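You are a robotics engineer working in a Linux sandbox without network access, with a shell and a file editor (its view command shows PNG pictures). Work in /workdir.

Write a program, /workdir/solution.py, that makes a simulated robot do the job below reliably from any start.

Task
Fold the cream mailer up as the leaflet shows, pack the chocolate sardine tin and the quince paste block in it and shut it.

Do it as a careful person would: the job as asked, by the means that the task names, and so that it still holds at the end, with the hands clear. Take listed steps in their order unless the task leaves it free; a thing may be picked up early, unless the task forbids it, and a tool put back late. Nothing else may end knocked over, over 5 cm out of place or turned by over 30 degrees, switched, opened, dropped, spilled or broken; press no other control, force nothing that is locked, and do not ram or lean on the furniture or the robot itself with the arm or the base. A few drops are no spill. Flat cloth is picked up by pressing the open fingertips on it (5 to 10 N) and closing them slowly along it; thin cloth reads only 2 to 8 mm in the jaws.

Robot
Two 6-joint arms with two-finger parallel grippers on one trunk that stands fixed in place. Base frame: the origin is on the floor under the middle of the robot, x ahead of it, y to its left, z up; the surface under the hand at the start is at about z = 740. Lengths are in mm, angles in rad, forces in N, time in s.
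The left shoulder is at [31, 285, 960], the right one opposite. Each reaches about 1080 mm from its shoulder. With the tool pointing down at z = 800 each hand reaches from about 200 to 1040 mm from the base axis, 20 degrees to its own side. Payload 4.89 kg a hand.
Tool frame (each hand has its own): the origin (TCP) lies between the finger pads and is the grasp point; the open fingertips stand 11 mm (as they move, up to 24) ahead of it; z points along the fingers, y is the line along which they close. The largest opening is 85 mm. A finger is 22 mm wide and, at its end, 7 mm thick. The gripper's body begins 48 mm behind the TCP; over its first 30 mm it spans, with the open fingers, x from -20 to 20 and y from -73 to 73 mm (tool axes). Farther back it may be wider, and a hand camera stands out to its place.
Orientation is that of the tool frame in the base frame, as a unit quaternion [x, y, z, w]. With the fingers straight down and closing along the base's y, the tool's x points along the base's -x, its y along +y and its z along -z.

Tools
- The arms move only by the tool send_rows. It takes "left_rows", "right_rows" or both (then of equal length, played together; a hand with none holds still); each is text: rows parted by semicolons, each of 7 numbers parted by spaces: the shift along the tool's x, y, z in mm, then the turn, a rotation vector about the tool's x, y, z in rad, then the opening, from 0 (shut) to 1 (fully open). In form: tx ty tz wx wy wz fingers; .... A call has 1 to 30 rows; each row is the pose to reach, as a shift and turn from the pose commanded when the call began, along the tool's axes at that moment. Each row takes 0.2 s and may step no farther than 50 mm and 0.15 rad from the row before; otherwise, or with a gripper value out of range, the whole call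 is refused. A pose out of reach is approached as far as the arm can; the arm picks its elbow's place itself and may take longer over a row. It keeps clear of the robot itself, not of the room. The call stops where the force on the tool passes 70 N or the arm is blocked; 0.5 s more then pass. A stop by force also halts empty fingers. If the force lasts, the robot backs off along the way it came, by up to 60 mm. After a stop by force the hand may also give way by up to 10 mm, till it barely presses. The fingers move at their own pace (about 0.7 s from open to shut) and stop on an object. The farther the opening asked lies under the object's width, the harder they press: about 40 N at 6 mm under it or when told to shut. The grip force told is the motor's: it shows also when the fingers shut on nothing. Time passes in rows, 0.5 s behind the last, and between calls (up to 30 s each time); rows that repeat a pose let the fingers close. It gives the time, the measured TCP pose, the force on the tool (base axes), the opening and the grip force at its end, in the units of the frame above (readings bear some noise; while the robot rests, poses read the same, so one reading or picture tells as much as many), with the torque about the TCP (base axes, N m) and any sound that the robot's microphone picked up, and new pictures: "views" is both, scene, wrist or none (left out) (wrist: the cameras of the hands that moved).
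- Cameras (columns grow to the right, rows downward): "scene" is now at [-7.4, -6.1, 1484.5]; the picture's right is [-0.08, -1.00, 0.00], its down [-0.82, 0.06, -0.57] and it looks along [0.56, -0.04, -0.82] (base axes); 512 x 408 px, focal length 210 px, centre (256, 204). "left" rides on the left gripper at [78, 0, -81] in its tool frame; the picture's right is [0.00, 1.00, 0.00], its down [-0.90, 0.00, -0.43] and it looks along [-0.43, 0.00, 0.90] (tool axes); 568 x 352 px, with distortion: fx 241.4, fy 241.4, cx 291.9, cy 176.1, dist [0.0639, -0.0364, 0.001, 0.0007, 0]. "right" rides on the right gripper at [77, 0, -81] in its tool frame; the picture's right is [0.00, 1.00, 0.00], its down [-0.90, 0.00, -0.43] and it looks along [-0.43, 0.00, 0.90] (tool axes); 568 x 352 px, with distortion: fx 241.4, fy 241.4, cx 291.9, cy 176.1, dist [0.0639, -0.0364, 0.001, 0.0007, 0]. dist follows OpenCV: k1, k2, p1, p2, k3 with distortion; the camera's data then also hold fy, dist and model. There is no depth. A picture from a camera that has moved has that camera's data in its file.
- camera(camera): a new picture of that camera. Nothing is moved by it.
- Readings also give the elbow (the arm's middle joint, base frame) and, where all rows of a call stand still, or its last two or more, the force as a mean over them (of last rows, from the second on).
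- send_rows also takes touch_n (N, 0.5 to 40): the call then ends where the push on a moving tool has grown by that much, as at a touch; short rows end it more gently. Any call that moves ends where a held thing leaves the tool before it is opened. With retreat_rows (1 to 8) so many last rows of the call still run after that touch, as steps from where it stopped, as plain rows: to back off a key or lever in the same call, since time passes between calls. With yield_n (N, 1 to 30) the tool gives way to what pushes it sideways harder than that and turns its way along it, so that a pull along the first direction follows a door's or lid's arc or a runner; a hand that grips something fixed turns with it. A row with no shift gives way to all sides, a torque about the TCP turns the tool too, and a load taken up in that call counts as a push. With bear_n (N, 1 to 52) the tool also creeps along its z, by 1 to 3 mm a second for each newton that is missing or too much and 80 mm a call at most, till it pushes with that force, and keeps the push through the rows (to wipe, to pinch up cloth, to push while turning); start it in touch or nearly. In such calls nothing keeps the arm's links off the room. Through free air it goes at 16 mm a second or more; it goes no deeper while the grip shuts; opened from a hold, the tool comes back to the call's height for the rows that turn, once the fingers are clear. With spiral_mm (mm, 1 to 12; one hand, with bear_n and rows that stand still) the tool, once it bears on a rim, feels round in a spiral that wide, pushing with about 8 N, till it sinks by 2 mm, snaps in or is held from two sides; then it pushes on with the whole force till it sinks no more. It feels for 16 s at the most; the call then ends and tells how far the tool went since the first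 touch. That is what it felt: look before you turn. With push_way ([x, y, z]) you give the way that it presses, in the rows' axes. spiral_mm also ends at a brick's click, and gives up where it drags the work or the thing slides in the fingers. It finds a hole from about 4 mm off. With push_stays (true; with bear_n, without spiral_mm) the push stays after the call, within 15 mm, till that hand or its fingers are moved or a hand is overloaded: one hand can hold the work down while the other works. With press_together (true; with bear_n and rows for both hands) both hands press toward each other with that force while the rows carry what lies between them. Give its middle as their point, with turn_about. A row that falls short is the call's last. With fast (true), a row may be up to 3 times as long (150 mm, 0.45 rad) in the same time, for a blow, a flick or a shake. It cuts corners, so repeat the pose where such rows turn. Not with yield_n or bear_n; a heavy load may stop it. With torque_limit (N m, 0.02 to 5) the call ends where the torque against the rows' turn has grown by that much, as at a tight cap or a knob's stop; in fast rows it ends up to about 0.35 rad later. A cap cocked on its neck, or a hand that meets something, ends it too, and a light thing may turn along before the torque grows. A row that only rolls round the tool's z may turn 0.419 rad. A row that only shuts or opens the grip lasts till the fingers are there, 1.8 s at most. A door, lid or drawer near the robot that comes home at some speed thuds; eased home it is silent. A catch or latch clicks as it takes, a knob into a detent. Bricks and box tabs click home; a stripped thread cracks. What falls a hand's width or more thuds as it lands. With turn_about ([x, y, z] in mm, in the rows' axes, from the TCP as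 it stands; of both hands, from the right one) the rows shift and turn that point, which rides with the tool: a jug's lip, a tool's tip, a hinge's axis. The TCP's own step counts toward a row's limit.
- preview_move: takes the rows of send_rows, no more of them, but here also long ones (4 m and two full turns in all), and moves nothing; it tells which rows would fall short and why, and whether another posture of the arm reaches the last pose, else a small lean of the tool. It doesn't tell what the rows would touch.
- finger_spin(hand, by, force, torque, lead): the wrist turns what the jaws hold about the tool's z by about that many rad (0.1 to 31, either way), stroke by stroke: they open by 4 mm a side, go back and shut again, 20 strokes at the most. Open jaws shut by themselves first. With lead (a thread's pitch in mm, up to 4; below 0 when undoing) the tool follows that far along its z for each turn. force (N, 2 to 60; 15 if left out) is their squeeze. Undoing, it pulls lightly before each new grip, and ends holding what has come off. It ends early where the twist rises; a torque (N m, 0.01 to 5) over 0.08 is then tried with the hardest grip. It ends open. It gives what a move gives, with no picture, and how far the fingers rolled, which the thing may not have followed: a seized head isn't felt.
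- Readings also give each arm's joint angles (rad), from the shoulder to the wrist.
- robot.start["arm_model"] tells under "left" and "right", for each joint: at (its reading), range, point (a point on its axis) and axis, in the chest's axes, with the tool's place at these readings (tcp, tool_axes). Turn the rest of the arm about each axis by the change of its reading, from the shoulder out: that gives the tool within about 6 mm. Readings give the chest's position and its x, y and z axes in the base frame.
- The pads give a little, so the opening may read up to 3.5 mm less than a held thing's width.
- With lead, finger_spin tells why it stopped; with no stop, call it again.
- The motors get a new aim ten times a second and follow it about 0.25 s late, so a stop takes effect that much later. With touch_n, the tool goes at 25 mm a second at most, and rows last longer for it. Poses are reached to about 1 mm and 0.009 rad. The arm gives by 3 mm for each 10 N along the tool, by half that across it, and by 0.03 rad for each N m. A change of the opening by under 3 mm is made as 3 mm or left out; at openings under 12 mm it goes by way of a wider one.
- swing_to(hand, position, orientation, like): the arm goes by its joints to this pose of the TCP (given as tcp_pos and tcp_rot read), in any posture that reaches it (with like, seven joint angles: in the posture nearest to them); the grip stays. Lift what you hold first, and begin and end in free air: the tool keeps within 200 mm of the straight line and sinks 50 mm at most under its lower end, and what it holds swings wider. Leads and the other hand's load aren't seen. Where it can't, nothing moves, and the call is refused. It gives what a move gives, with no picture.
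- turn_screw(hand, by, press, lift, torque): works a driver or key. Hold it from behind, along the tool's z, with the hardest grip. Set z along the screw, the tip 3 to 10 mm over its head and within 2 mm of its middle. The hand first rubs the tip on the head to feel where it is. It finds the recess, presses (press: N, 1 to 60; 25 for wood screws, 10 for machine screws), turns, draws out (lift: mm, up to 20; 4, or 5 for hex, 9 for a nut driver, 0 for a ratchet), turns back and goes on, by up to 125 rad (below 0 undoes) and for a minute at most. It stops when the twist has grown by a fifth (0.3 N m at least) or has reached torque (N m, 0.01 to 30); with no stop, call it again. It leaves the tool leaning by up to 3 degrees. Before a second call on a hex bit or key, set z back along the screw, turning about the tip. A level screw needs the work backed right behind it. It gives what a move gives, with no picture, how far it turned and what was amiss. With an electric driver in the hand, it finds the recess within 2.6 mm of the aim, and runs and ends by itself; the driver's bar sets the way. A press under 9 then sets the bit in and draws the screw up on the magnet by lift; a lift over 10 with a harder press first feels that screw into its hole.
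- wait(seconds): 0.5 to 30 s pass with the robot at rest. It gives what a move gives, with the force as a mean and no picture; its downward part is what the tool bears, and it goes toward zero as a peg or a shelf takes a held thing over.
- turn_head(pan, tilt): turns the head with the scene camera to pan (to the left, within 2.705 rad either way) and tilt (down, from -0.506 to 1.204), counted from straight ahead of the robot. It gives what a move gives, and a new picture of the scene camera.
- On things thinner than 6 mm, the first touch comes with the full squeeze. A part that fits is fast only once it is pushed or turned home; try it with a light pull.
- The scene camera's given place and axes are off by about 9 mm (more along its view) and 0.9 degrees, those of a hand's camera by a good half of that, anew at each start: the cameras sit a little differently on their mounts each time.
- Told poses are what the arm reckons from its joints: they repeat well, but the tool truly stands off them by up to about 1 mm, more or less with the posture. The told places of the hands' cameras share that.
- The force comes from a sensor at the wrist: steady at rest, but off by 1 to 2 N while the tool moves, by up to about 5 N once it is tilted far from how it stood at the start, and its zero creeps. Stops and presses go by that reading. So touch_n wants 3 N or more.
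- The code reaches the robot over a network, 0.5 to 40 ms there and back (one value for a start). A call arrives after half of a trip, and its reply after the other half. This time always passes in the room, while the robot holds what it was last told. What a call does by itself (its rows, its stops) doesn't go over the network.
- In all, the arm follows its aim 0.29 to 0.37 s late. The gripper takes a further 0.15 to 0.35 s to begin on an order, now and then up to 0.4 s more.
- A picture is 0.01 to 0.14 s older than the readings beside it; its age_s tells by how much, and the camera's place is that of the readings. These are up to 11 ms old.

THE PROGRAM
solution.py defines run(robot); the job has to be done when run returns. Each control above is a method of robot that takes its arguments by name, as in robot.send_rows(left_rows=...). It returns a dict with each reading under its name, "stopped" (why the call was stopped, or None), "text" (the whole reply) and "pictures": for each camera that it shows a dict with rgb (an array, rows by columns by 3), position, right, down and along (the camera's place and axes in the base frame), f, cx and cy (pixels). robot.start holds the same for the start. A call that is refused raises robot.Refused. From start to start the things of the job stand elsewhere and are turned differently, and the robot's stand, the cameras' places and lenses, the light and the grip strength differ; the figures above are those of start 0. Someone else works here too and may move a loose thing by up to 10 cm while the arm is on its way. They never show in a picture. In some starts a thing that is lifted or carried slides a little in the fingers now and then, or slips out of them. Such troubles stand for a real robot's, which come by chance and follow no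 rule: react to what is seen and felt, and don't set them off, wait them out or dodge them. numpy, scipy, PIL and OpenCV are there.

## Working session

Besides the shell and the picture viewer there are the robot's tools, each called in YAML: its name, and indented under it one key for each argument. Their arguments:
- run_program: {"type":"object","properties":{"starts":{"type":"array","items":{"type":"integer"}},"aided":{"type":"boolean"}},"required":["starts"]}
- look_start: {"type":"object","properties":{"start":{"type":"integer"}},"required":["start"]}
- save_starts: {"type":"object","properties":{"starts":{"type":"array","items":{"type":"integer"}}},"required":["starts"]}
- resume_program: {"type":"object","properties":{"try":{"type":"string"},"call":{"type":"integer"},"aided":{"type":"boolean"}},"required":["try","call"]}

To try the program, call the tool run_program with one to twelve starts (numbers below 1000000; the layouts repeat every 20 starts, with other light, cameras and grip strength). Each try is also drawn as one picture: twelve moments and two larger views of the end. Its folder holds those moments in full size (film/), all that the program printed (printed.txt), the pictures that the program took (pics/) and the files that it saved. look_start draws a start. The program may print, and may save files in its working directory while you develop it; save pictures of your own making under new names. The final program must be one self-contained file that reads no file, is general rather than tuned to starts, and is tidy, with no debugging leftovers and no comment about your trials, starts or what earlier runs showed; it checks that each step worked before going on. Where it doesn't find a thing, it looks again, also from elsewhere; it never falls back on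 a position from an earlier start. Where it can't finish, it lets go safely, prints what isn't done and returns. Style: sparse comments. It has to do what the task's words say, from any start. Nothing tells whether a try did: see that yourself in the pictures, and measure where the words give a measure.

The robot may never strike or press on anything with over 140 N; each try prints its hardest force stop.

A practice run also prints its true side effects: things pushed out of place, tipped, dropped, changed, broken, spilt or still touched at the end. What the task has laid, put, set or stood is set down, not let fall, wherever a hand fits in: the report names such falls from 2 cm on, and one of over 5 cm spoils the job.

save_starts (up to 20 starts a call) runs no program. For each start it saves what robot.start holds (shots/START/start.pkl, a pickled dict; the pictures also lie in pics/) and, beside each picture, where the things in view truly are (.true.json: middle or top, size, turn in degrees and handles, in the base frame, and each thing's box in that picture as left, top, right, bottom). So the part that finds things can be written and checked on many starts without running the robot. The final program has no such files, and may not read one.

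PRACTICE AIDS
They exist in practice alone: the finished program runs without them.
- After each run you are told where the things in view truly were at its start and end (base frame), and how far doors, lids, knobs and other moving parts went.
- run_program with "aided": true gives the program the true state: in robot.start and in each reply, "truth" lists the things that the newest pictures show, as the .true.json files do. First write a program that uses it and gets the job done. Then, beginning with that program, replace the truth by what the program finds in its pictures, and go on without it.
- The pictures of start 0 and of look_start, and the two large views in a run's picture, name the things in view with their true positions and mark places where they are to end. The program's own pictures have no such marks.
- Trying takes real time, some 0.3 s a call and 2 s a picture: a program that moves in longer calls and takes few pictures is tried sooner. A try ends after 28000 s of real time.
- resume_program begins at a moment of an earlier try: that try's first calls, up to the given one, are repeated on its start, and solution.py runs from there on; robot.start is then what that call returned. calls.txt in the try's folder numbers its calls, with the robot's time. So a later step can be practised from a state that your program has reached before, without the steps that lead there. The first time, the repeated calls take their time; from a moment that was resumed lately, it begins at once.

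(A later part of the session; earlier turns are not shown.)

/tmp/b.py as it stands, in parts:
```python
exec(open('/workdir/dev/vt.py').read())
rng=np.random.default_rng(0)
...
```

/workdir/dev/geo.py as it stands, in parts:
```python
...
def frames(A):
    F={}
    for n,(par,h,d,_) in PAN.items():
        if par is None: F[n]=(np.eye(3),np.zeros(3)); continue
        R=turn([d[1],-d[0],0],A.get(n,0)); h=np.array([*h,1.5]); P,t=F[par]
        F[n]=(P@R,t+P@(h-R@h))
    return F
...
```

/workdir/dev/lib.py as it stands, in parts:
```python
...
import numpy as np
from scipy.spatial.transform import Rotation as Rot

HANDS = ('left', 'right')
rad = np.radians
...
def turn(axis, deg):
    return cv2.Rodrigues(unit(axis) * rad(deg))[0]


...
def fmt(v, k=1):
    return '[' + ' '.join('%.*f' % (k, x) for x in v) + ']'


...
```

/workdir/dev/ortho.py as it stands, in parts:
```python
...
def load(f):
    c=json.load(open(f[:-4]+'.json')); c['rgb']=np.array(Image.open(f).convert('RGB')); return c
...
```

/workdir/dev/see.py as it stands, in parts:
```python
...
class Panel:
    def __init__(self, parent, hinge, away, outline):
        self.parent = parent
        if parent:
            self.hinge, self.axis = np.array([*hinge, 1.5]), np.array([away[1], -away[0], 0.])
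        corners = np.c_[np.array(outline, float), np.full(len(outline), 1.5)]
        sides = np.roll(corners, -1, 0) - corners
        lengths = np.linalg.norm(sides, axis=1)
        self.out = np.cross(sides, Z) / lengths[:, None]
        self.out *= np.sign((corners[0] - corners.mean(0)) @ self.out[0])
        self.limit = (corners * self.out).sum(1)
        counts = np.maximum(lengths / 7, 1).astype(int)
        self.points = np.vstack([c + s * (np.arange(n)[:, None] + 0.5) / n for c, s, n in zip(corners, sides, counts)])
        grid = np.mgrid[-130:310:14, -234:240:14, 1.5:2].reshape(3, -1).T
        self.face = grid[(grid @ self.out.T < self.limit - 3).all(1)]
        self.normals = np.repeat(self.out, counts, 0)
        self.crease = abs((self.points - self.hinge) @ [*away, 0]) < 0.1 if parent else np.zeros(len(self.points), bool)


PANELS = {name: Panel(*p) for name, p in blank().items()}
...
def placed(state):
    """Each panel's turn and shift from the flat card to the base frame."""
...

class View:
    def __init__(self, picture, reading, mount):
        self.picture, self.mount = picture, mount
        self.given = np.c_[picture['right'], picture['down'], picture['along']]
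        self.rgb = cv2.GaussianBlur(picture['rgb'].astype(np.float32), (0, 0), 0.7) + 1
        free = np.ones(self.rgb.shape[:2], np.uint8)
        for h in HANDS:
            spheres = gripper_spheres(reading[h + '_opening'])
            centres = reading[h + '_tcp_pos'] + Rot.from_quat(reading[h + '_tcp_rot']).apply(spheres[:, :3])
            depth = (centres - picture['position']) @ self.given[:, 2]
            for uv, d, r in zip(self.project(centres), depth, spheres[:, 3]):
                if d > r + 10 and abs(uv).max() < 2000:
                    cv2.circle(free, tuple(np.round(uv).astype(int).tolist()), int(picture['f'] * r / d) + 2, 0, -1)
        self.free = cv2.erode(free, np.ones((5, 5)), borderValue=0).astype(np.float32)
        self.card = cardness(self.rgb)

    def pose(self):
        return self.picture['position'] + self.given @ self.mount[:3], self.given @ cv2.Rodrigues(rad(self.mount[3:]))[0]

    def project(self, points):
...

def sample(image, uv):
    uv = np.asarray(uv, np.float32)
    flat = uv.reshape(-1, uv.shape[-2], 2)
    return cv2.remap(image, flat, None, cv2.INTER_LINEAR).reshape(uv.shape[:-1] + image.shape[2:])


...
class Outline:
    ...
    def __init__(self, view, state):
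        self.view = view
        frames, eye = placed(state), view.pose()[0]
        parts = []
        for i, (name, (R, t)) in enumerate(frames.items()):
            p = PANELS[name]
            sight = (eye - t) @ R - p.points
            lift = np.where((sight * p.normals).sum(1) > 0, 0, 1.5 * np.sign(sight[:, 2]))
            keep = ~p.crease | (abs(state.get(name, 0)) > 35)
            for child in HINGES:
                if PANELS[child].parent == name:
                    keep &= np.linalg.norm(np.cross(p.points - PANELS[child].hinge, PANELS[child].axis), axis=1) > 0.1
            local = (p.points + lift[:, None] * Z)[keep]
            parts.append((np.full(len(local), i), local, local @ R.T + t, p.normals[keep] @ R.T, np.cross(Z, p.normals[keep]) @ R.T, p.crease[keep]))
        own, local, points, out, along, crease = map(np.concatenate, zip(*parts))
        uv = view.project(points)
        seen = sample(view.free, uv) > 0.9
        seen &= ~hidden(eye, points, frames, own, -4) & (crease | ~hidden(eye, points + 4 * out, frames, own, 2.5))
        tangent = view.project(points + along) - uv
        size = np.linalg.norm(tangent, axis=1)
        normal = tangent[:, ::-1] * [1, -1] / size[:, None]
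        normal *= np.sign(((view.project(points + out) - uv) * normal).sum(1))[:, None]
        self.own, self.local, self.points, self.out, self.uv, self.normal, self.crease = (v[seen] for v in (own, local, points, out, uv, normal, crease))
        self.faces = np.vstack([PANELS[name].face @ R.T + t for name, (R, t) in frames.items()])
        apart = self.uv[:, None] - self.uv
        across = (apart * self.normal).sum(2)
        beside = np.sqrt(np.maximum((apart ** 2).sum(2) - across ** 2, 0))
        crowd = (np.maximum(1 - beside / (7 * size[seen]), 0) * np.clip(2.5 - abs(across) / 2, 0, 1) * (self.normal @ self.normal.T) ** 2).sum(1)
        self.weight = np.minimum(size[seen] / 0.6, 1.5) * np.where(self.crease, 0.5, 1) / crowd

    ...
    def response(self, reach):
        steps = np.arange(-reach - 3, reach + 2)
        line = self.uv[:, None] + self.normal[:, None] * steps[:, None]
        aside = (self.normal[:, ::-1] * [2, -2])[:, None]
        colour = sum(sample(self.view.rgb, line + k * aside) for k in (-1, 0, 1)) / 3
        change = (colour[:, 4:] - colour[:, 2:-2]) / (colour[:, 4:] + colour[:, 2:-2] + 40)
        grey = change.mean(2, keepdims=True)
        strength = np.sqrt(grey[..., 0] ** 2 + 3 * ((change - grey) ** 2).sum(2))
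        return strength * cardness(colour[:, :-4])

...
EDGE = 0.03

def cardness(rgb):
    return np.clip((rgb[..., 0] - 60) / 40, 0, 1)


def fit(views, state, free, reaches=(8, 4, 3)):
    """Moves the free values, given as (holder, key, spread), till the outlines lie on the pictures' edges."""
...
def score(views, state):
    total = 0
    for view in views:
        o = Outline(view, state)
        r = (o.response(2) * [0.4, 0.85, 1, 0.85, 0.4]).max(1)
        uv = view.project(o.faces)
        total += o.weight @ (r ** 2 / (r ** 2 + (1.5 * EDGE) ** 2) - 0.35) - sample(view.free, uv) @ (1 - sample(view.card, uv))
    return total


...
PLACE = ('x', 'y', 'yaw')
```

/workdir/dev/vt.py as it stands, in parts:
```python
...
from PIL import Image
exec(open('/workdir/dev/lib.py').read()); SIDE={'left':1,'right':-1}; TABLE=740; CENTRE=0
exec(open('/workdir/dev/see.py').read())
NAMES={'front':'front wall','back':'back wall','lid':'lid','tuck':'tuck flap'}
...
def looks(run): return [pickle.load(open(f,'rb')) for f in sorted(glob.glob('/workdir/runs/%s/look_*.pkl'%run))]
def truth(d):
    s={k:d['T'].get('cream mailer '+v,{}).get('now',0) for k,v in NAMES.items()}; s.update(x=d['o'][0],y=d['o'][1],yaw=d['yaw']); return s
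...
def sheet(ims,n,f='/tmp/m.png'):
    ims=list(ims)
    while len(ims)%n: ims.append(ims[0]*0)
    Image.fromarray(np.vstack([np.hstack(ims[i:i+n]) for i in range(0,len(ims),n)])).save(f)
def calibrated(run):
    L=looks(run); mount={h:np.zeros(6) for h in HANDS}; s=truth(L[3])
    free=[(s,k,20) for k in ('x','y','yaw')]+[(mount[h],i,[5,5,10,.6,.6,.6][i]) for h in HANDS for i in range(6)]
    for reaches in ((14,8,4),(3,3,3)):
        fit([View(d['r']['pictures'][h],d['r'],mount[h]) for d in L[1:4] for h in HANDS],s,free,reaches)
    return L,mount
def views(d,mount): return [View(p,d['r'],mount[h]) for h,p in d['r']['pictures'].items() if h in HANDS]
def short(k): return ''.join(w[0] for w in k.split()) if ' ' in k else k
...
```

View /tmp/m.png

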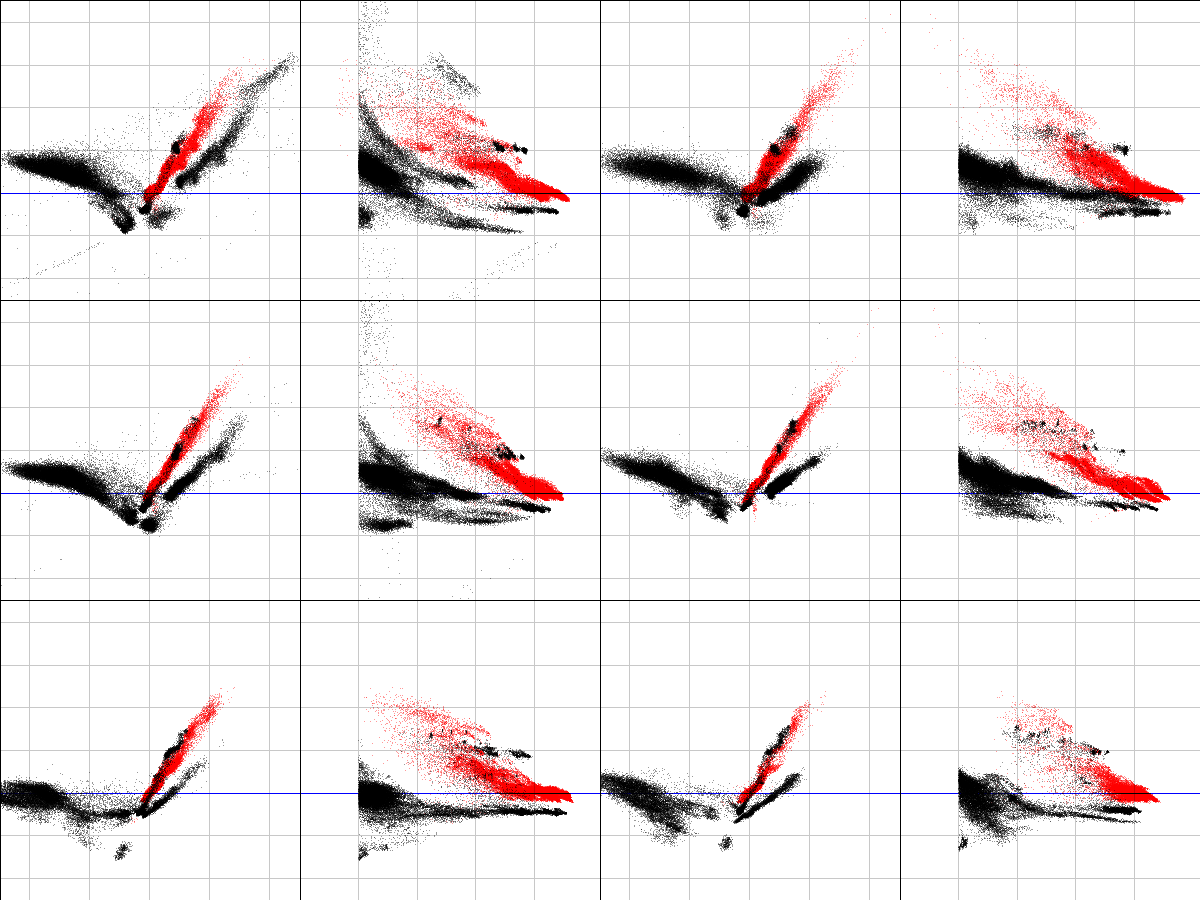

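```bash
cd /workdir && python3 - <<'E'
s=open('dev/see.py').read()
s=s.replace("""class View:
    def __init__(self, picture, reading, mount):
        self.picture, self.mount = picture, mount
""","""class Camera:
    def __init__(self):
        self.mount, self.cream = np.zeros(6), np.array([1.03, 1, 0.92])


class View:
    def __init__(self, picture, reading, camera):
        self.picture, self.mount = picture, camera.mount
""")
s=s.replace("""        self.card = cardness(self.rgb)
""","""        self.tone = cv2.GaussianBlur(self.rgb, (0, 0), 1) / camera.cream
        red, yellow = np.log(self.tone[..., :2] / self.tone[..., 1:]).transpose(2, 0, 1)
        light = self.tone[..., 1]
        self.card = np.exp(-((red - 0.5 * yellow) / (0.028 + 0.08 * abs(yellow))) ** 4) * np.clip((yellow + 0.035 - np.maximum(150 - light, 0) / 900) / 0.02, 0, 1) * np.clip(light / 20 - 1.5, 0, 1)
""")
s=s.replace("""        self.faces = np.vstack([PANELS[name].face @ R.T + t for name, (R, t) in frames.items()])
""","")
s=s.replace("""        grid = np.mgrid[-130:310:14, -234:240:14, 1.5:2].reshape(3, -1).T
        self.face = grid[(grid @ self.out.T < self.limit - 3).all(1)]
""","""        self.corners = corners
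""")
s=s.replace("""def sample(image""","""    def shadow(self, state):
        mask = np.zeros(self.free.shape, np.uint8)
        for name, (R, t) in placed(state).items():
            cv2.fillPoly(mask, [np.clip(self.project(PANELS[name].corners @ R.T + t) * 8, -3e4, 3e4).astype(np.int32)], 1, shift=3)
        return (mask > 0) & (self.free > 0)


def sample(image""").replace("], -1)\n\n\n    def shadow","], -1)\n\n    def shadow")
s=s.replace("""        uv = view.project(o.faces)
        total += o.weight @ (r ** 2 / (r ** 2 + (1.5 * EDGE) ** 2) - 0.35) - sample(view.free, uv) @ (1 - sample(view.card, uv))
""","""        total += o.weight @ (r ** 2 / (r ** 2 + (1.5 * EDGE) ** 2) - 0.35) + (view.card[view.shadow(state)] - 0.45).sum() / 25
""")
s=s.replace("strength * cardness(colour[:, :-4])","strength * np.clip((colour[:, :-4, 0] - 50) / 40, 0, 1)")
s=s.replace("""def cardness(rgb):
    return np.clip((rgb[..., 0] - 60) / 40, 0, 1)


""","")
s+='''

def calibrate(reading_list, cameras, state):
    """The flat card is the target that tells how the hand cameras sit and how they show its colour."""
    free = [(state, k, 20) for k in PLACE] + [(cameras[h].mount, i, spread) for h in HANDS for i, spread in enumerate((5, 5, 10, 0.6, 0.6, 0.6))]
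    for reaches in ((14, 8, 4), (3, 3, 3)):
        views = [View(r['pictures'][h], r, cameras[h]) for r in reading_list for h in HANDS]
        match = fit(views, state, free, reaches)
    for i, h in enumerate(HANDS):
        colour = np.vstack([v.rgb[v.shadow(state)] for v in views[i::2]])
        cameras[h].cream = np.median(colour / colour[:, 1:2], 0)
    return match
'''
open('dev/see.py','w').write(s)
s=open('dev/vt.py').read()
i=s.index('def calibrated'); j=s.index('def views')
s=s[:i]+'''def calibrated(run):
    L=looks(run); cams={h:Camera() for h in HANDS}; calibrate([d['r'] for d in L[1:4]],cams,truth(L[3]))
    return L,cams
'''+s[j:]
open('dev/vt.py','w').write(s)
E
cat > /tmp/a.py <<'E'
exec(open('/workdir/dev/vt.py').read())
ims=[]
for run,tags in (('044_start12',('front','raised','rightside','lowered')),('045_start11',('front','leftside','tuck','shut')),('045_start13',('square','back','raised','leftside'))):
    L,cams=calibrated(run)
    for d in L:
        if d['tag'] in tags:
            v=views(d,cams)[0]; im=v.rgb*0.6; im[...,0]+=v.card*v.free*110
            ims.append(np.clip(im,0,255).astype(np.uint8)[:280,60:500])
sheet(ims,4)
E
python3 /tmp/a.py; python3 /tmp/b.py 044_start12 > /tmp/o1 & python3 /tmp/b.py 045_start11 045_start13 > /tmp/o2; wait; cat /tmp/o1 /tmp/o2
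```

```text
044_start12
  square     | 2045 vs 2045 q0.76 [-0.9 -0.8 0.1]  | 2049 vs 2049 q0.76 [-0.3 -0.6 -0.2] 
  front      | 1851 vs 1841 q0.76 [-1.4 -0.8 0.0]  | 2045 vs 2028 q0.76 [-0.9 -0.8 0.1] 
  back       | 2057 vs 1864 q0.74 [-1.0 -0.7 -0.0]  | 1851 vs 1848 q0.76 [-1.4 -0.8 0.0] 
  rightears  | 2134 vs 2082 q0.73 [-0.9 -0.5 0.1]  | 2057 vs 1995 q0.74 [-1.0 -0.7 -0.0] 
  leftears   | 997 vs 966 q0.76 [-0.7 -1.1 -0.0]  | 1143 vs 1067 q0.75 [-0.8 -1.2 0.0] 
  raised     | 665 vs 669 q0.70 [0.2 -1.6 0.2] ro-9 | 996 vs 997 q0.76 [-0.7 -0.9 -0.0] 
  leftside   | 601 vs 506 q0.73 [-0.3 -1.4 -0.1]  | 683 vs 670 q0.76 [-1.1 -0.8 -0.4] 
  rightside  | 650 vs 561 q0.72 [-1.1 -0.1 0.0] 
  box        | 1355 vs 1355 q0.72 [-0.5 -0.9 0.3]  | 646 vs 646 q0.73 [-1.1 0.1 0.0] 
  packed     | 1076 vs 1073 q0.73 [-0.5 -0.6 0.3]  | 1352 vs 1356 q0.72 [-0.5 -0.8 0.4] 
  rightwing  | 1058 vs 1029 q0.72 [-1.3 -0.4 -0.2]  | 1073 vs 986 q0.72 [-0.5 -1.0 0.3] 
  wings      | 455 vs 442 q0.73 [-0.8 -1.4 -0.1]  | 541 vs 461 q0.73 [-1.1 -1.1 -0.4] 
  tuck       | 380 vs 335 q0.69 [-1.8 -0.4 0.5] 
  lowered    | 359 vs 363 q0.62 [-1.4 -0.7 0.3]  | 380 vs 343 q0.70 [-1.8 -0.4 0.5] 
  shut       | 654 vs 573 q0.63 [-0.6 -0.8 0.0] lid+11 tuck-33 lt+6 | 360 vs 361 q0.63 [-1.6 -0.3 0.4] 
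045_start11
  square     | 1941 vs 1941 q0.78 [0.9 0.7 0.3]  | 1985 vs 1985 q0.77 [2.1 0.4 0.3] 
  front      | 1736 vs 1723 q0.76 [0.9 -0.1 0.5]  | 1941 vs 1930 q0.78 [1.0 0.7 0.3] 
  back       | 1939 vs 1746 q0.76 [1.1 0.9 0.2]  | 1735 vs 1652 q0.76 [0.9 -0.1 0.5] 
  rightears  | 2015 vs 1968 q0.73 [1.0 0.6 0.4]  | 1940 vs 1872 q0.76 [1.1 0.9 0.2] 
  leftears   | 880 vs 851 q0.76 [0.9 -0.3 0.2]  | 995 vs 927 q0.74 [1.0 -0.3 0.5] 
  raised     | 640 vs 638 q0.72 [0.6 -0.5 0.2]  | 880 vs 880 q0.76 [0.9 -0.2 0.2] 
  leftside   | 533 vs 436 q0.74 [0.6 -0.5 -0.0] lt+6 | 640 vs 640 q0.73 [0.4 -0.5 0.2] 
  rightside  | 610 vs 518 q0.67 [0.7 2.4 0.1] 
  box        | 1209 vs 1209 q0.67 [1.1 1.2 0.2]  | 609 vs 610 q0.68 [0.8 2.4 0.1] 
  packed     | 958 vs 958 q0.70 [0.9 1.2 0.1]  | 1209 vs 1209 q0.67 [1.1 1.2 0.2] 
  rightwing  | 894 vs 873 q0.70 [0.9 1.2 0.1]  | 958 vs 881 q0.70 [0.9 1.2 0.1] 
  wings      | 372 vs 360 q0.72 [1.0 -0.6 0.2]  | 448 vs 378 q0.75 [0.9 -0.5 0.0] 
  tuck       | 296 vs 222 q0.67 [0.3 1.7 0.7] 
  lowered    | 271 vs 272 q0.61 [2.0 1.5 0.0]  | 296 vs 295 q0.66 [0.3 1.7 0.7] 
  shut       | 510 vs 474 q0.69 [0.8 0.4 0.5] tuck-12 | 272 vs 271 q0.61 [2.1 1.3 0.0] 
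045_start13
  square     | 1937 vs 1937 q0.77 [-0.2 -0.8 0.2]  | 1993 vs 1993 q0.77 [0.3 -0.7 -0.0] 
  front      | 1742 vs 1720 q0.77 [0.3 -0.5 -0.0]  | 1937 vs 1928 q0.77 [-0.2 -0.8 0.2] 
  back       | 1976 vs 1783 q0.75 [0.1 -0.5 -0.2]  | 1742 vs 1744 q0.76 [0.1 -0.5 -0.0] 
  rightears  | 2051 vs 2001 q0.74 [-0.3 -0.6 -0.1]  | 1976 vs 1911 q0.75 [0.1 -0.5 -0.2] 
  leftears   | 887 vs 848 q0.67 [0.1 -0.1 0.1] front-19 | 1048 vs 975 q0.74 [0.0 -1.0 -0.1] 
  raised     | 639 vs 639 q0.74 [-0.1 -0.7 -0.2] ro-7 | 923 vs 923 q0.75 [0.1 -0.4 0.1] 
  leftside   | 655 vs 581 q0.71 [0.5 -0.9 -0.0] lt-7 li+8 | 640 vs 645 q0.70 [-0.3 -0.8 -0.0] lt+48 li+81
```

View /tmp/m.png

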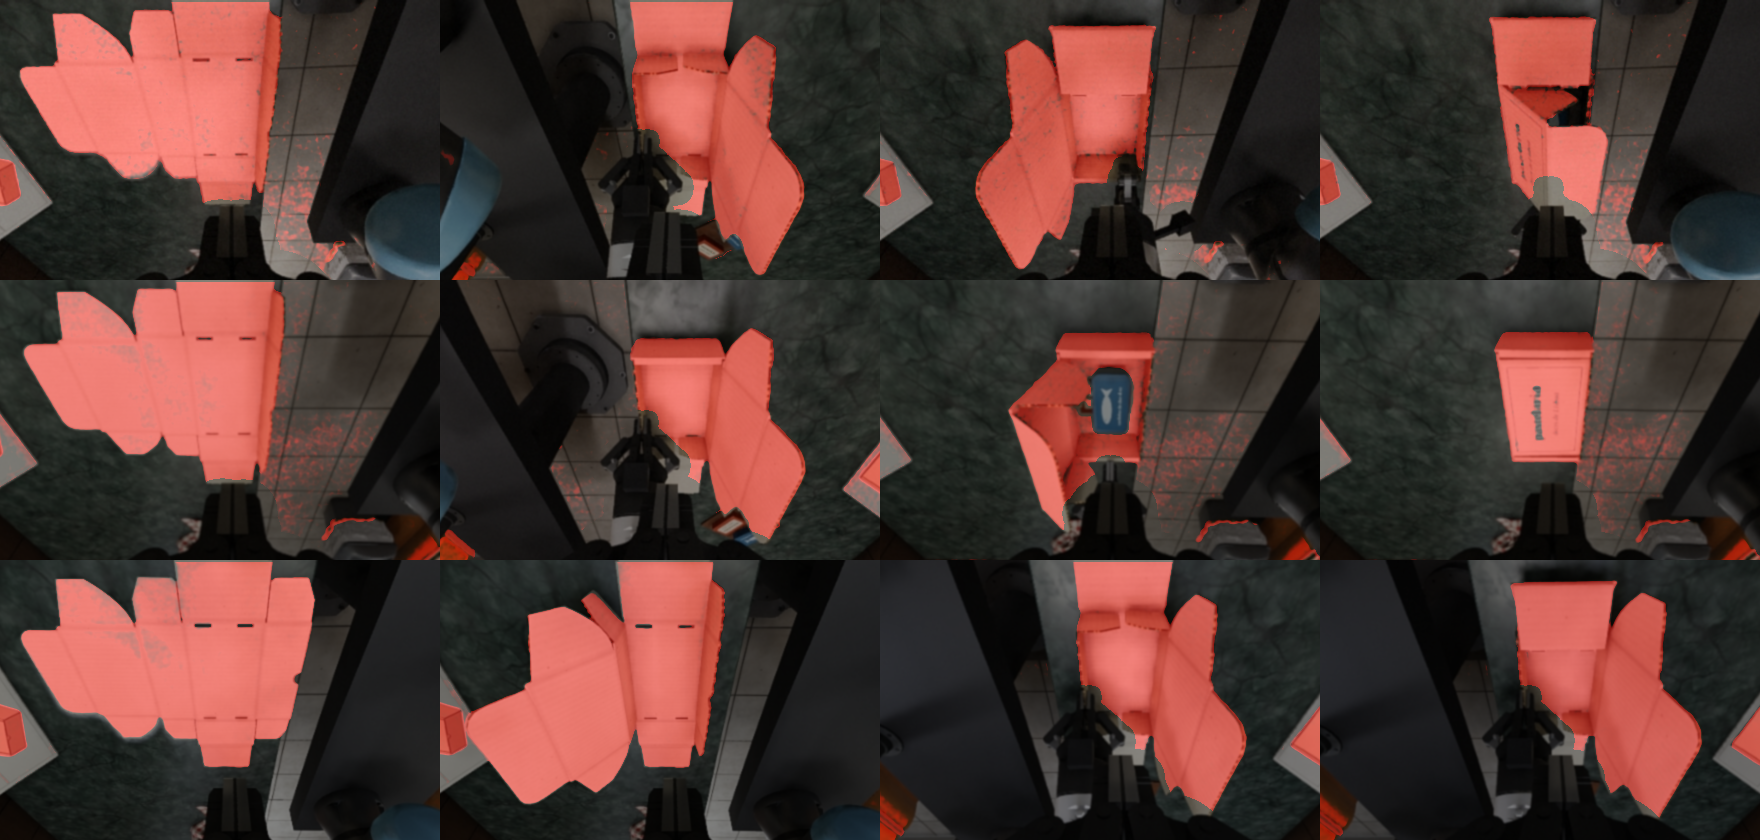

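```bash
cd /workdir
cat > /tmp/a.py <<'E'
exec(open('/workdir/dev/vt.py').read())
ims=[]
for run in ('044_start12','045_start11'):
    L,cams=calibrated(run)
    for d in L:
        if d['tag'] in ('item','near','placed'):
            v=views(d,cams)[0]; ims.append(v.picture['rgb'])
ims=[cv2.resize(i,None,fx=.8,fy=.8,interpolation=cv2.INTER_AREA) for i in ims]
sheet(ims,3)
import json
g=[]
for k in range(20):
    T={t['name']:t for t in json.load(open('shots/%d/pics/000_scene.true.json'%k))['things']}
    a,q=T['chocolate sardine tin'],T['quince paste block']
    d=turn(Z,-a['yaw'])@(np.array(q['centre'])-a['centre']); g.append('%d:(%.0f,%.0f,%.0f)'%(k,d[0],d[1],(q['yaw']-a['yaw']+90)%180-90))
print(' '.join(g))
E
python3 /tmp/a.py
```

```text
0:(6,-93,7) 1:(8,-93,7) 2:(7,-94,7) 3:(6,-94,7) 4:(7,-93,7) 5:(6,-93,7) 6:(7,-94,7) 7:(6,-94,7) 8:(6,-94,7) 9:(7,-94,7) 10:(8,-93,7) 11:(6,-94,7) 12:(7,-94,7) 13:(8,-93,7) 14:(7,-94,7) 15:(6,-94,7) 16:(6,-93,7) 17:(7,-94,7) 18:(7,-94,7) 19:(6,-94,7)
```

View /tmp/m.png

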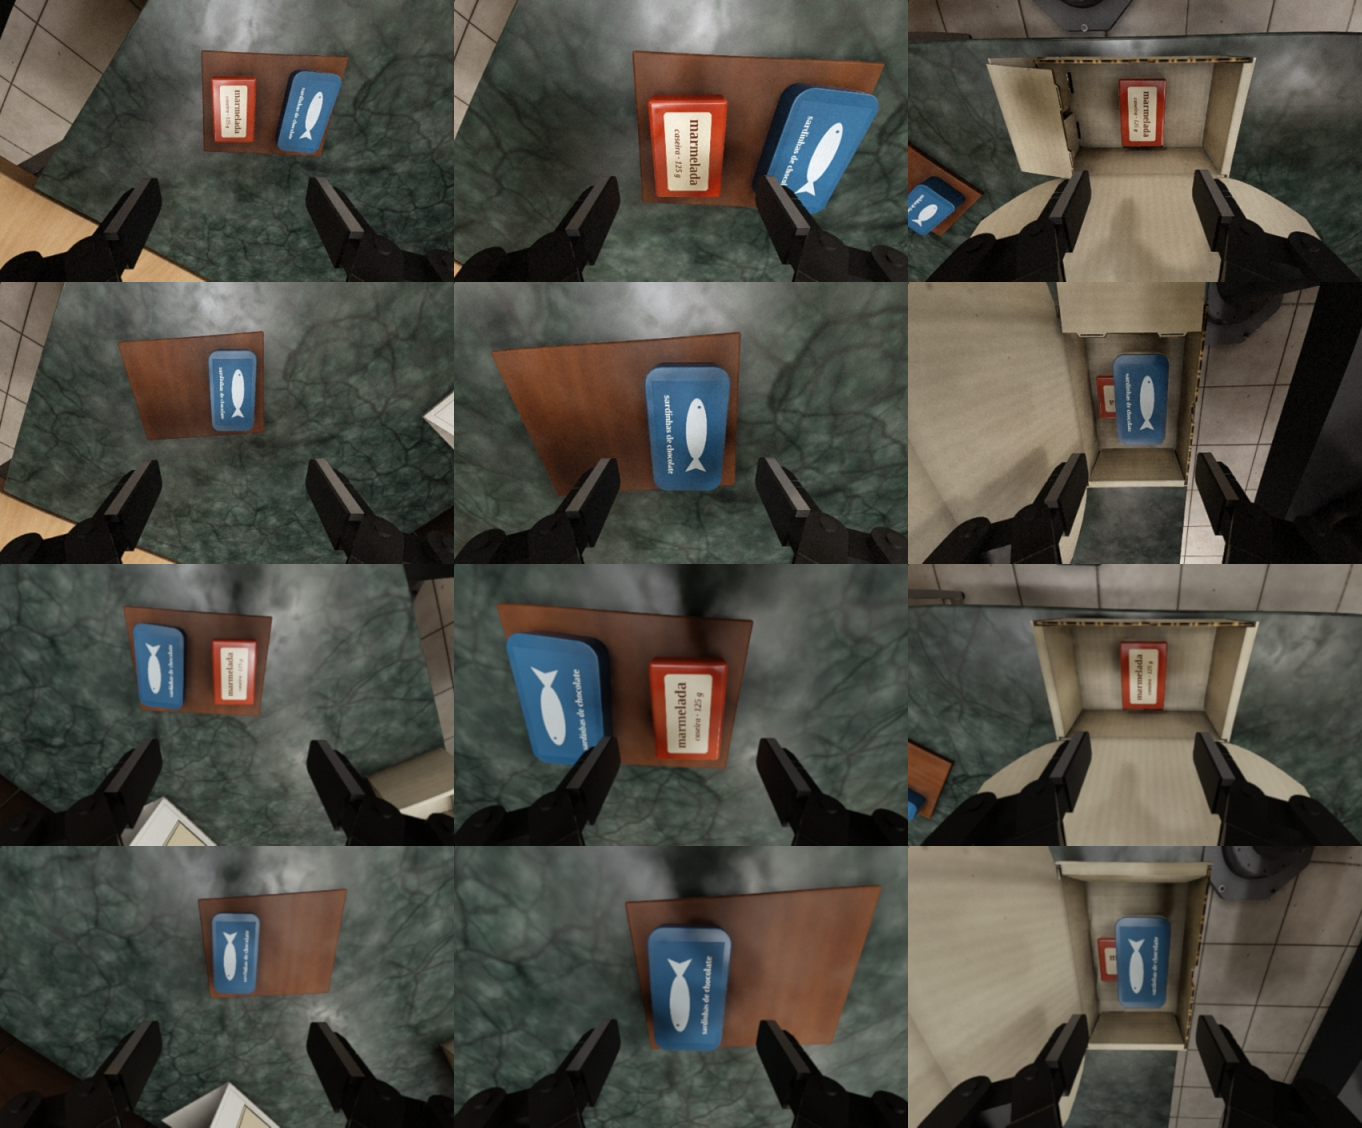

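```bash
cd /workdir && python3 - <<'E'
s=open('dev/see.py').read()
s=s.replace("""        self.tone = cv2.GaussianBlur(self.rgb, (0, 0), 1) / camera.cream
        red, yellow = np.log(self.tone[..., :2] / self.tone[..., 1:]).transpose(2, 0, 1)
        light = self.tone[..., 1]
""","""        self.tone = self.rgb / camera.cream
        smooth = cv2.GaussianBlur(self.tone, (0, 0), 1)
        red, yellow = np.log(smooth[..., :2] / smooth[..., 1:]).transpose(2, 0, 1)
        light = smooth[..., 1]
""")
s=s.replace("""    def shadow(self""","""    def ground(self, uv, z):
        c, (eye, axes) = self.picture, self.pose()
        ray = axes @ [(uv[0] - c['cx']) / c['f'], (uv[1] - c['cy']) / c['f'], 1]
        return eye + ray * (z - eye[2]) / min(ray[2], -0.05)

    def shadow(self""")
s+='''

def redness(tone):
    r, g, b = np.log(tone + 6).T
    return (r - 2 * g + b).T


def blueness(tone):
    r, g, b = np.log(tone + 15).T
    return (b - 0.5 * r - 0.5 * g).T


def table_edge(views, state):
    """Where the table's near edge runs: its x at the card's y, and its turn."""
    x, y = np.mgrid[-300:-60:2, -330:331:6]
    best = []
    for yaw in np.arange(-12, 12.1, 0.5):
        points = np.dstack([state['x'] + x - y * np.tan(rad(yaw)), state['y'] + y, np.full(x.shape, TABLE)])
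        step = 0
        for view in views:
            uv = view.project(points)
            colour, valid = np.log(sample(view.tone, uv) + 10), sample(view.free * (1 - view.card), uv)
            green = colour[..., 1] - colour[..., 0]
            step = step + (np.clip(green[3:] - green[:-3], -0.08, 0.08) * valid[3:] * valid[:-3]).mean(1)
        step = np.convolve(step, [1, 1, 1], 'same')
        best.append((step.max(), state['x'] + x[step.argmax(), 0] + 3, yaw))
    return max(best)


def clutter(views, state, edge):
    """Points of the table that other things stand on."""
    points = np.mgrid[edge + 15:edge + 560:4, state['y'] - 480:state['y'] + 480:4, TABLE + 8:TABLE + 9].transpose(1, 2, 3, 0)[:, :, 0]
    votes = seen = 0
    for view in views:
        uv = view.project(points)
        tone = view.tone + 10
        coloured = (tone[..., 0] > 1.3 * tone[..., 1]) | (blueness(view.tone) > 0.25)
        votes = votes + sample(coloured * view.free, uv)
        seen = seen + sample(view.free, uv)
    mask = cv2.morphologyEx((votes > 0.4 * seen + 0.1).astype(np.uint8), cv2.MORPH_OPEN, np.ones((2, 2)))
    return points[mask > 0][:, :2]


AROUND = np.array([(np.cos(a), np.sin(a)) for a in rad(np.arange(0, 360, 10))]).T


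class Item:
    def __init__(self, name, length, width, corner, colour, level):
        self.name, self.length, self.width, self.colour, self.level = name, length, width, colour, level
        ring = (np.sign(AROUND.T + 1e-9) * [length / 2 - corner, width / 2 - corner] + corner * AROUND.T)
        self.shape = np.vstack([np.c_[ring, np.full(len(ring), z)] for z in (2, 19)])

    def body(self, place):
        return self.shape @ turn(Z, place[3]).T + place[:3]

    def find(self, view, z):
        """The item's place (x, y, z of its foot, yaw) from the patch of its colour that has its outline, or None."""
        mask = cv2.morphologyEx((self.colour(view.tone) > self.level).astype(np.uint8), cv2.MORPH_CLOSE, np.ones((5, 5)))
        found = []
        for contour in cv2.findContours(mask, cv2.RETR_EXTERNAL, cv2.CHAIN_APPROX_NONE)[0]:
            pixels = contour[:, 0].astype(float)
            if len(pixels) < 50:
                continue
            (x, y), size, yaw = cv2.minAreaRect(np.float32([view.ground(p, z + 15)[:2] for p in pixels[::2]]))
            if not (0.6 * self.length < max(size) < 1.6 * self.length and 0.6 * self.width < min(size) < 2 * self.width):
                continue
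            extent = (pixels @ AROUND).max(0) + 0.5
            scale = view.picture['f'] / np.linalg.norm(view.pose()[0] - [x, y, z])

            def misfit(p):
                return np.r_[((view.project(self.body(p)) @ AROUND).max(0) - extent) / scale, (p[2] - z) / 4]

            best = least_squares(misfit, [x, y, z, yaw + 90 * (size[0] < size[1])], loss='soft_l1')
            inner = view.project((self.body(best.x)[36:] * 3 + best.x[:3] + 19 * Z) / 4)
            found.append((np.abs(best.fun).mean(), best.x))
        error, place = min(found, key=lambda f: f[0], default=(np.inf, None))
        return error, place


QUINCE = Item('quince paste block', 85, 55, 2, redness, 0.42)
TIN = Item('chocolate sardine tin', 106, 58, 12, blueness, 0.25)
'''
open('dev/see.py','w').write(s)
s=open('dev/lib.py').read()
s=s.replace("from scipy.spatial.transform","from scipy.optimize import least_squares\nfrom scipy.spatial.transform")
open('dev/lib.py','w').write(s)
E
cat > /tmp/a.py <<'E'
exec(open('/workdir/dev/vt.py').read())
ims=[]
for run in ('044_start12','045_start11','045_start13'):
    L,cams=calibrated(run); print(run)
    V=[v for d in L[1:4] for v in views(d,cams)]; s=truth(L[3])
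    t0=time.time(); e=table_edge(V,s); print(' edge',e,table_edge(V[2:4],s),time.time()-t0)
    P=clutter(V,s,e[1]); im=np.zeros((280,454,3),np.uint8)
    for p in P: cv2.circle(im,(int(227-(p[1]-s['y'])*.45),int(270-(p[0]-e[1])*.45)),1,(255,255,255),-1)
    for n,(R,t) in placed(s).items():
        for p in PANELS[n].points@R.T+t: cv2.circle(im,(int(227-(p[1]-s['y'])*.45),int(270-(p[0]-e[1])*.45)),0,(0,255,0),-1)
    ims.append(im)
    for d in L:
        if d['tag'] in ('item','near','placed','packed') or d is L[2]:
          for v in views(d,cams):
            txt=''
            for it in (QUINCE,TIN):
                T=d['T'][it.name]; z=T['foot_top_z'][0]; yaw=T['yaw']+(0 if T['size'][0]>T['size'][1] else 90)
                err,p=it.find(v,z-4)
                txt+=' | none' if p is None else ' | e%.1f %s'%(err,fmt([p[0]-T['centre'][0],p[1]-T['centre'][1],p[2]-z,(p[3]-yaw+90)%180-90]))
            print('  ',d['tag'],txt)
            if d['tag'] in ('near','packed') and len(ims)<12:
                im=v.rgb*0.6; im[...,0]+=(redness(v.tone)>.42)*110; im[...,2]+=(blueness(v.tone)>.25)*110
                ims.append(np.clip(im,0,255).astype(np.uint8)[:280,57:511])
sheet(ims,4)
E
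python3 /tmp/a.py
```

```text
044_start12
 edge (np.float64(0.5999681502580643), np.float64(282.40000000000003), np.float64(-0.5)) (np.float64(0.30896271765232086), np.float64(282.40000000000003), np.float64(-0.5)) 0.2764444351196289
   cal  | e0.7 [0.0 -3.3 -8.5 0.6] | e0.6 [2.4 -3.7 -6.7 -0.3]
   cal  | e5.7 [2.0 -22.3 -19.5 1.5] | e0.8 [-1.1 1.3 3.6 0.5]
   item  | e0.5 [0.0 -1.3 -4.1 -0.1] | e0.3 [2.1 -0.8 -3.5 0.1]
   near  | e0.3 [0.8 -1.3 -3.7 0.4] | e3.1 [4.6 2.1 -5.1 3.3]
   placed  | e0.5 [3.8 -0.5 -11.8 0.7] | e3.6 [10.3 -10.6 -11.5 5.6]
   item  | none | e0.2 [0.4 -2.1 -3.9 -0.0]
   near  | none | e0.4 [0.9 -1.9 -0.4 0.2]
   placed  | none | e0.7 [-1.4 3.0 -7.1 0.2]
   packed  | none | e1.1 [-0.6 19.4 -27.6 1.5]
   packed  | none | e0.4 [-1.2 -13.8 -11.7 0.0]
045_start11
 edge (np.float64(0.6887220293283463), np.float64(386.0), np.float64(0.0)) (np.float64(0.2979278415441513), np.float64(384.0), np.float64(0.0)) 0.2729768753051758
   cal  | e0.8 [5.1 -5.6 -15.6 0.8] | e1.1 [3.2 2.6 -1.2 -0.2]
   cal  | e5.2 [8.6 -19.7 -18.5 -1.7] | e6.6 [55.0 -92.9 -78.9 -63.6]
   item  | e0.8 [1.4 1.8 -10.2 0.4] | e0.6 [4.3 1.6 -4.1 -0.0]
   near  | e1.7 [2.4 1.2 -7.9 -1.2] | e1.9 [7.5 -1.1 -6.2 -3.3]
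   placed  | e0.5 [6.0 1.0 -11.7 0.3] | none
   item  | none | e0.6 [3.8 2.3 -7.4 1.7]
   near  | none | e0.5 [2.5 2.2 -2.7 1.0]
   placed  | none | e0.9 [-0.7 4.9 -10.6 -0.6]
   packed  | none | e0.7 [0.4 19.4 -25.5 0.9]
   packed  | none | e0.6 [0.8 -18.5 -22.0 0.2]
045_start13
 edge (np.float64(0.8415557146072388), np.float64(234.0), np.float64(0.0)) (np.float64(0.32706864923238754), np.float64(232.0), np.float64(0.0)) 0.281099796295166
   cal  | e0.6 [0.1 -3.7 -5.3 -0.0] | e0.5 [1.7 -4.2 -5.2 0.8]
   cal  | none | e0.9 [1.3 -3.2 -1.7 -0.2]
```

View /tmp/m.png

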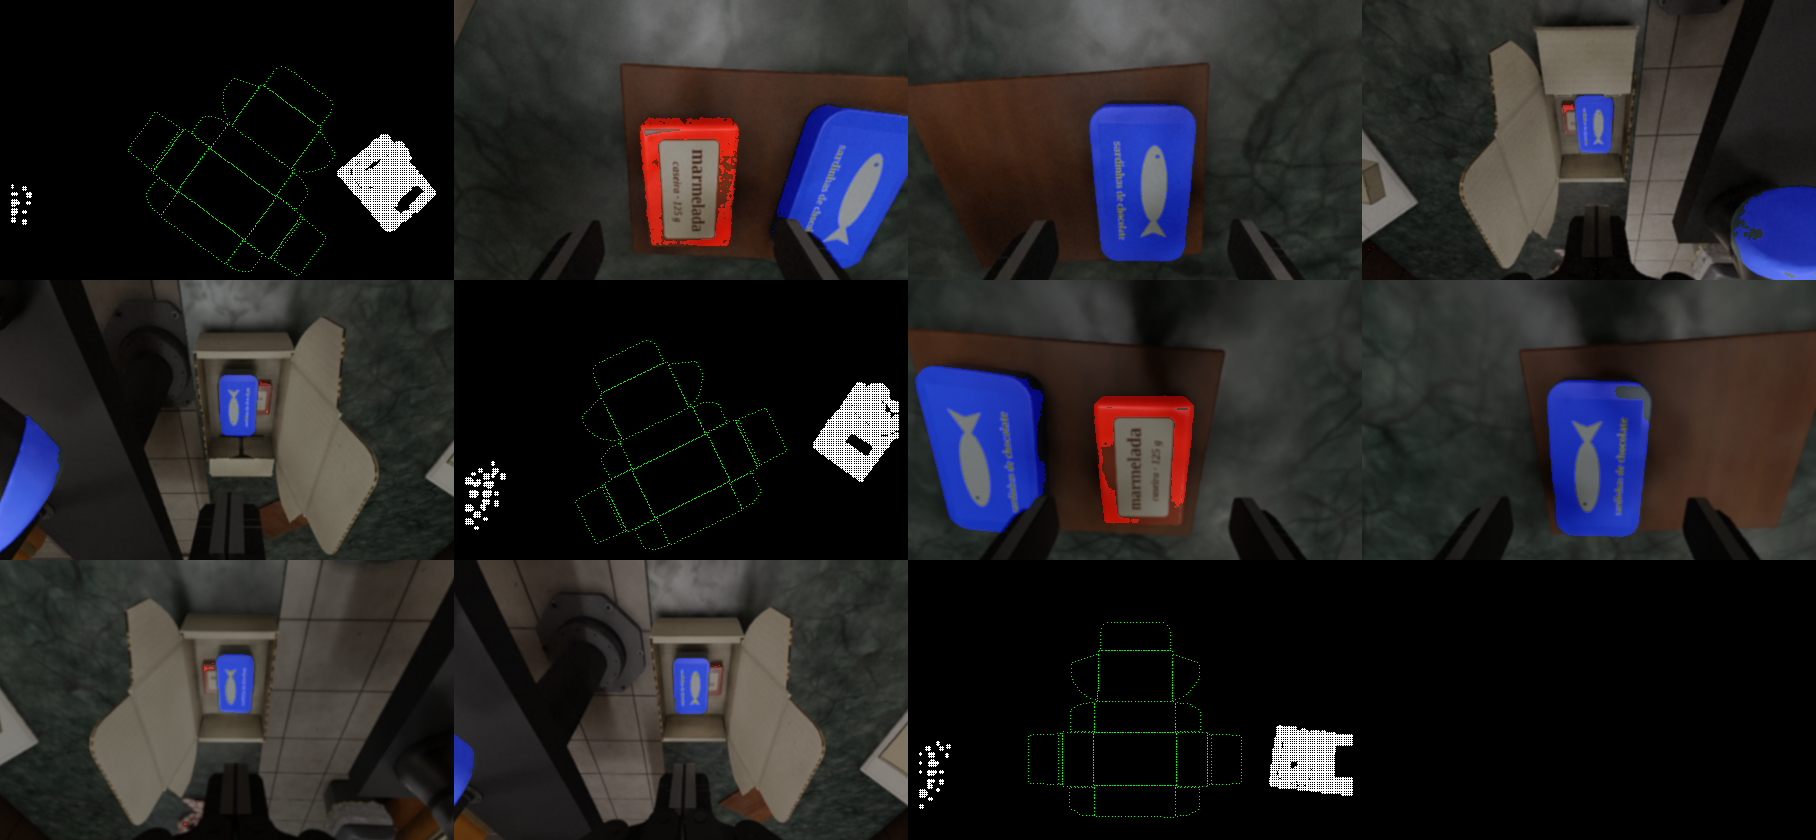

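```bash
cd /workdir && sed -i 's/extent = (pixels @ AROUND).max(0) + 0.5/extent = (pixels @ AROUND).max(0) + OFF/; /inner = view.project((self.body/d' dev/see.py && cat > /tmp/a.py <<'E'
exec(open('/workdir/dev/vt.py').read())
D=[]
for run in ('044_start12','045_start11','045_start13'):
    L,cams=calibrated(run); n=0
    for d in L:
        if d['tag'] in ('item','near','placed'):
            D.append((d,views(d,cams)[0],QUINCE if n<3 else TIN)); n+=1
        if d is L[2]: D+=[(d,views(d,cams)[0],it) for it in (QUINCE,TIN)]
for it,levels in ((QUINCE,(.42,.36,.3,.25)),(TIN,(.3,.25,.2,.15))):
  print(it.name,[d['tag'] for d,v,i in D if i is it])
  for it.level in levels:
    for OFF in (0.5,1.2):
        R=[]
        for d,v,i in D:
            if i is it:
                T=d['T'][it.name]; z=T['foot_top_z'][0]; yaw=T['yaw']+(0 if T['size'][0]>T['size'][1] else 90)
                err,p=it.find(v,z)
                R.append([err,99,99,99] if p is None else [err,np.hypot(p[0]-T['centre'][0],p[1]-T['centre'][1]),p[2]-z,(p[3]-yaw+90)%180-90])
        R=np.array(R); print(it.level,OFF,'e',fmt(R[:,0]),'xy',fmt(R[:,1],0),'z',fmt(R[:,2],0),'yaw%.1f'%abs(R[:,3]).max())
for d,v,i in D[:4]+D[8:12]:
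    T=d['T']['quince paste block']; c=np.array(T['centre'],float); R=turn(Z,T['yaw'])
    f=lambda pts:fmt(np.percentile(sample(redness(v.tone),v.project(c+np.array(pts)@R.T)),[5,50,95]),2)
    print(d['tag'],'border',f([[x,y,10] for x in range(-38,39,2) for y in (-24,24)]),'board',f([[x,y,-10] for x in range(-38,39,2) for y in (-36,36)]))
E
python3 /tmp/a.py
```

```text
quince paste block ['cal', 'item', 'near', 'placed', 'cal', 'item', 'near', 'placed', 'cal']
0.42 0.5 e [0.8 0.5 0.3 0.5 0.8 0.8 1.7 0.6 0.6] xy [3 1 2 4 8 2 3 6 4] z [-8 -4 -4 -12 -16 -10 -8 -12 -5] yaw1.2
0.42 1.2 e [0.8 0.5 0.3 0.5 0.8 0.8 1.7 0.5 0.6] xy [2 1 1 3 2 1 2 5 3] z [-0 -0 -2 -8 -6 -6 -6 -8 3] yaw1.2
0.36 0.5 e [0.6 0.4 0.2 0.6 0.6 0.6 0.5 0.4 0.5] xy [2 1 1 3 2 2 2 5 1] z [1 -1 -2 -9 -5 -4 -5 -9 -0] yaw0.8
0.36 1.2 e [0.7 0.5 0.2 0.5 0.7 0.6 0.5 0.4 0.6] xy [7 1 0 2 7 1 1 4 7] z [9 2 -1 -6 3 -1 -3 -6 8] yaw0.8
0.3 0.5 e [1.0 0.5 0.3 0.4 0.7 0.5 0.3 0.4 0.9] xy [7 1 0 3 7 1 1 5 5] z [9 2 -1 -8 4 0 -3 -8 5] yaw0.8
0.3 1.2 e [1.1 0.6 0.3 0.4 0.8 0.5 0.3 0.4 1.0] xy [12 2 0 2 13 1 1 4 12] z [17 6 0 -4 12 4 -1 -4 14] yaw0.8
0.25 0.5 e [2.7 0.5 1.2 0.4 0.8 0.5 0.5 0.4 4.8] xy [15 2 1 2 14 1 0 5 37] z [21 6 1 -6 12 3 -1 -6 38] yaw4.8
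0.25 1.2 e [2.9 0.6 1.3 0.4 1.0 0.6 0.6 0.4 5.0] xy [20 3 1 1 20 1 1 4 42] z [29 10 2 -2 20 7 -0 -3 44] yaw4.9
chocolate sardine tin ['cal', 'item', 'near', 'placed', 'cal', 'item', 'near', 'placed', 'cal']
0.3 0.5 e [0.5 0.4 0.3 1.4 1.0 0.7 0.5 1.2 0.6] xy [6 3 2 5 5 7 4 6 7] z [-9 -7 -1 -12 -4 -13 -3 -14 -9] yaw1.7
0.3 1.2 e [0.3 0.3 0.3 1.3 1.1 0.7 0.5 1.2 0.4] xy [1 2 2 5 6 6 3 5 2] z [-0 -3 0 -9 3 -9 -2 -11 -1] yaw1.6
0.25 0.5 e [0.6 0.2 0.3 0.7 1.1 0.6 0.5 0.9 0.6] xy [4 2 2 3 4 4 3 5 4] z [-7 -4 -0 -7 -1 -7 -3 -11 -5] yaw1.7
0.25 1.2 e [0.5 0.2 0.3 0.7 1.3 0.6 0.4 0.9 0.5] xy [1 1 2 3 9 4 3 4 0] z [2 -0 1 -4 7 -4 -1 -8 3] yaw1.6
0.2 0.5 e [0.5 0.2 0.3 0.5 1.2 0.2 0.3 0.4 0.5] xy [3 2 2 2 5 2 3 3 2] z [-4 -2 0 -4 1 -3 -1 -6 -1] yaw0.5
0.2 1.2 e [0.6 0.3 0.3 0.5 1.4 0.2 0.3 0.4 0.5] xy [2 1 1 2 11 2 2 2 3] z [4 1 1 -2 8 0 -0 -3 7] yaw0.5
0.15 0.5 e [0.5 0.2 0.3 0.4 1.2 0.2 0.3 0.3 0.5] xy [1 2 2 2 9 2 2 3 1] z [-0 -0 1 -2 6 -1 -1 -4 1] yaw0.5
0.15 1.2 e [0.6 0.3 0.3 0.4 1.4 0.3 0.3 0.3 0.5] xy [4 1 1 1 16 1 2 2 4] z [8 3 2 0 14 2 0 -2 9] yaw0.5
cal border [0.41 0.53 0.56] board [0.14 0.23 0.28]
cal border [0.41 0.53 0.56] board [0.14 0.23 0.28]
item border [0.28 0.48 0.57] board [0.12 0.18 0.22]
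near border [0.38 0.49 0.56] board [0.13 0.19 0.25]
cal border [0.35 0.39 0.55] board [0.19 0.30 0.42]
cal border [0.35 0.39 0.55] board [0.19 0.30 0.42]
item border [0.33 0.49 0.60] board [0.17 0.19 0.21]
near border [0.37 0.52 0.66] board [0.15 0.18 0.22]
```

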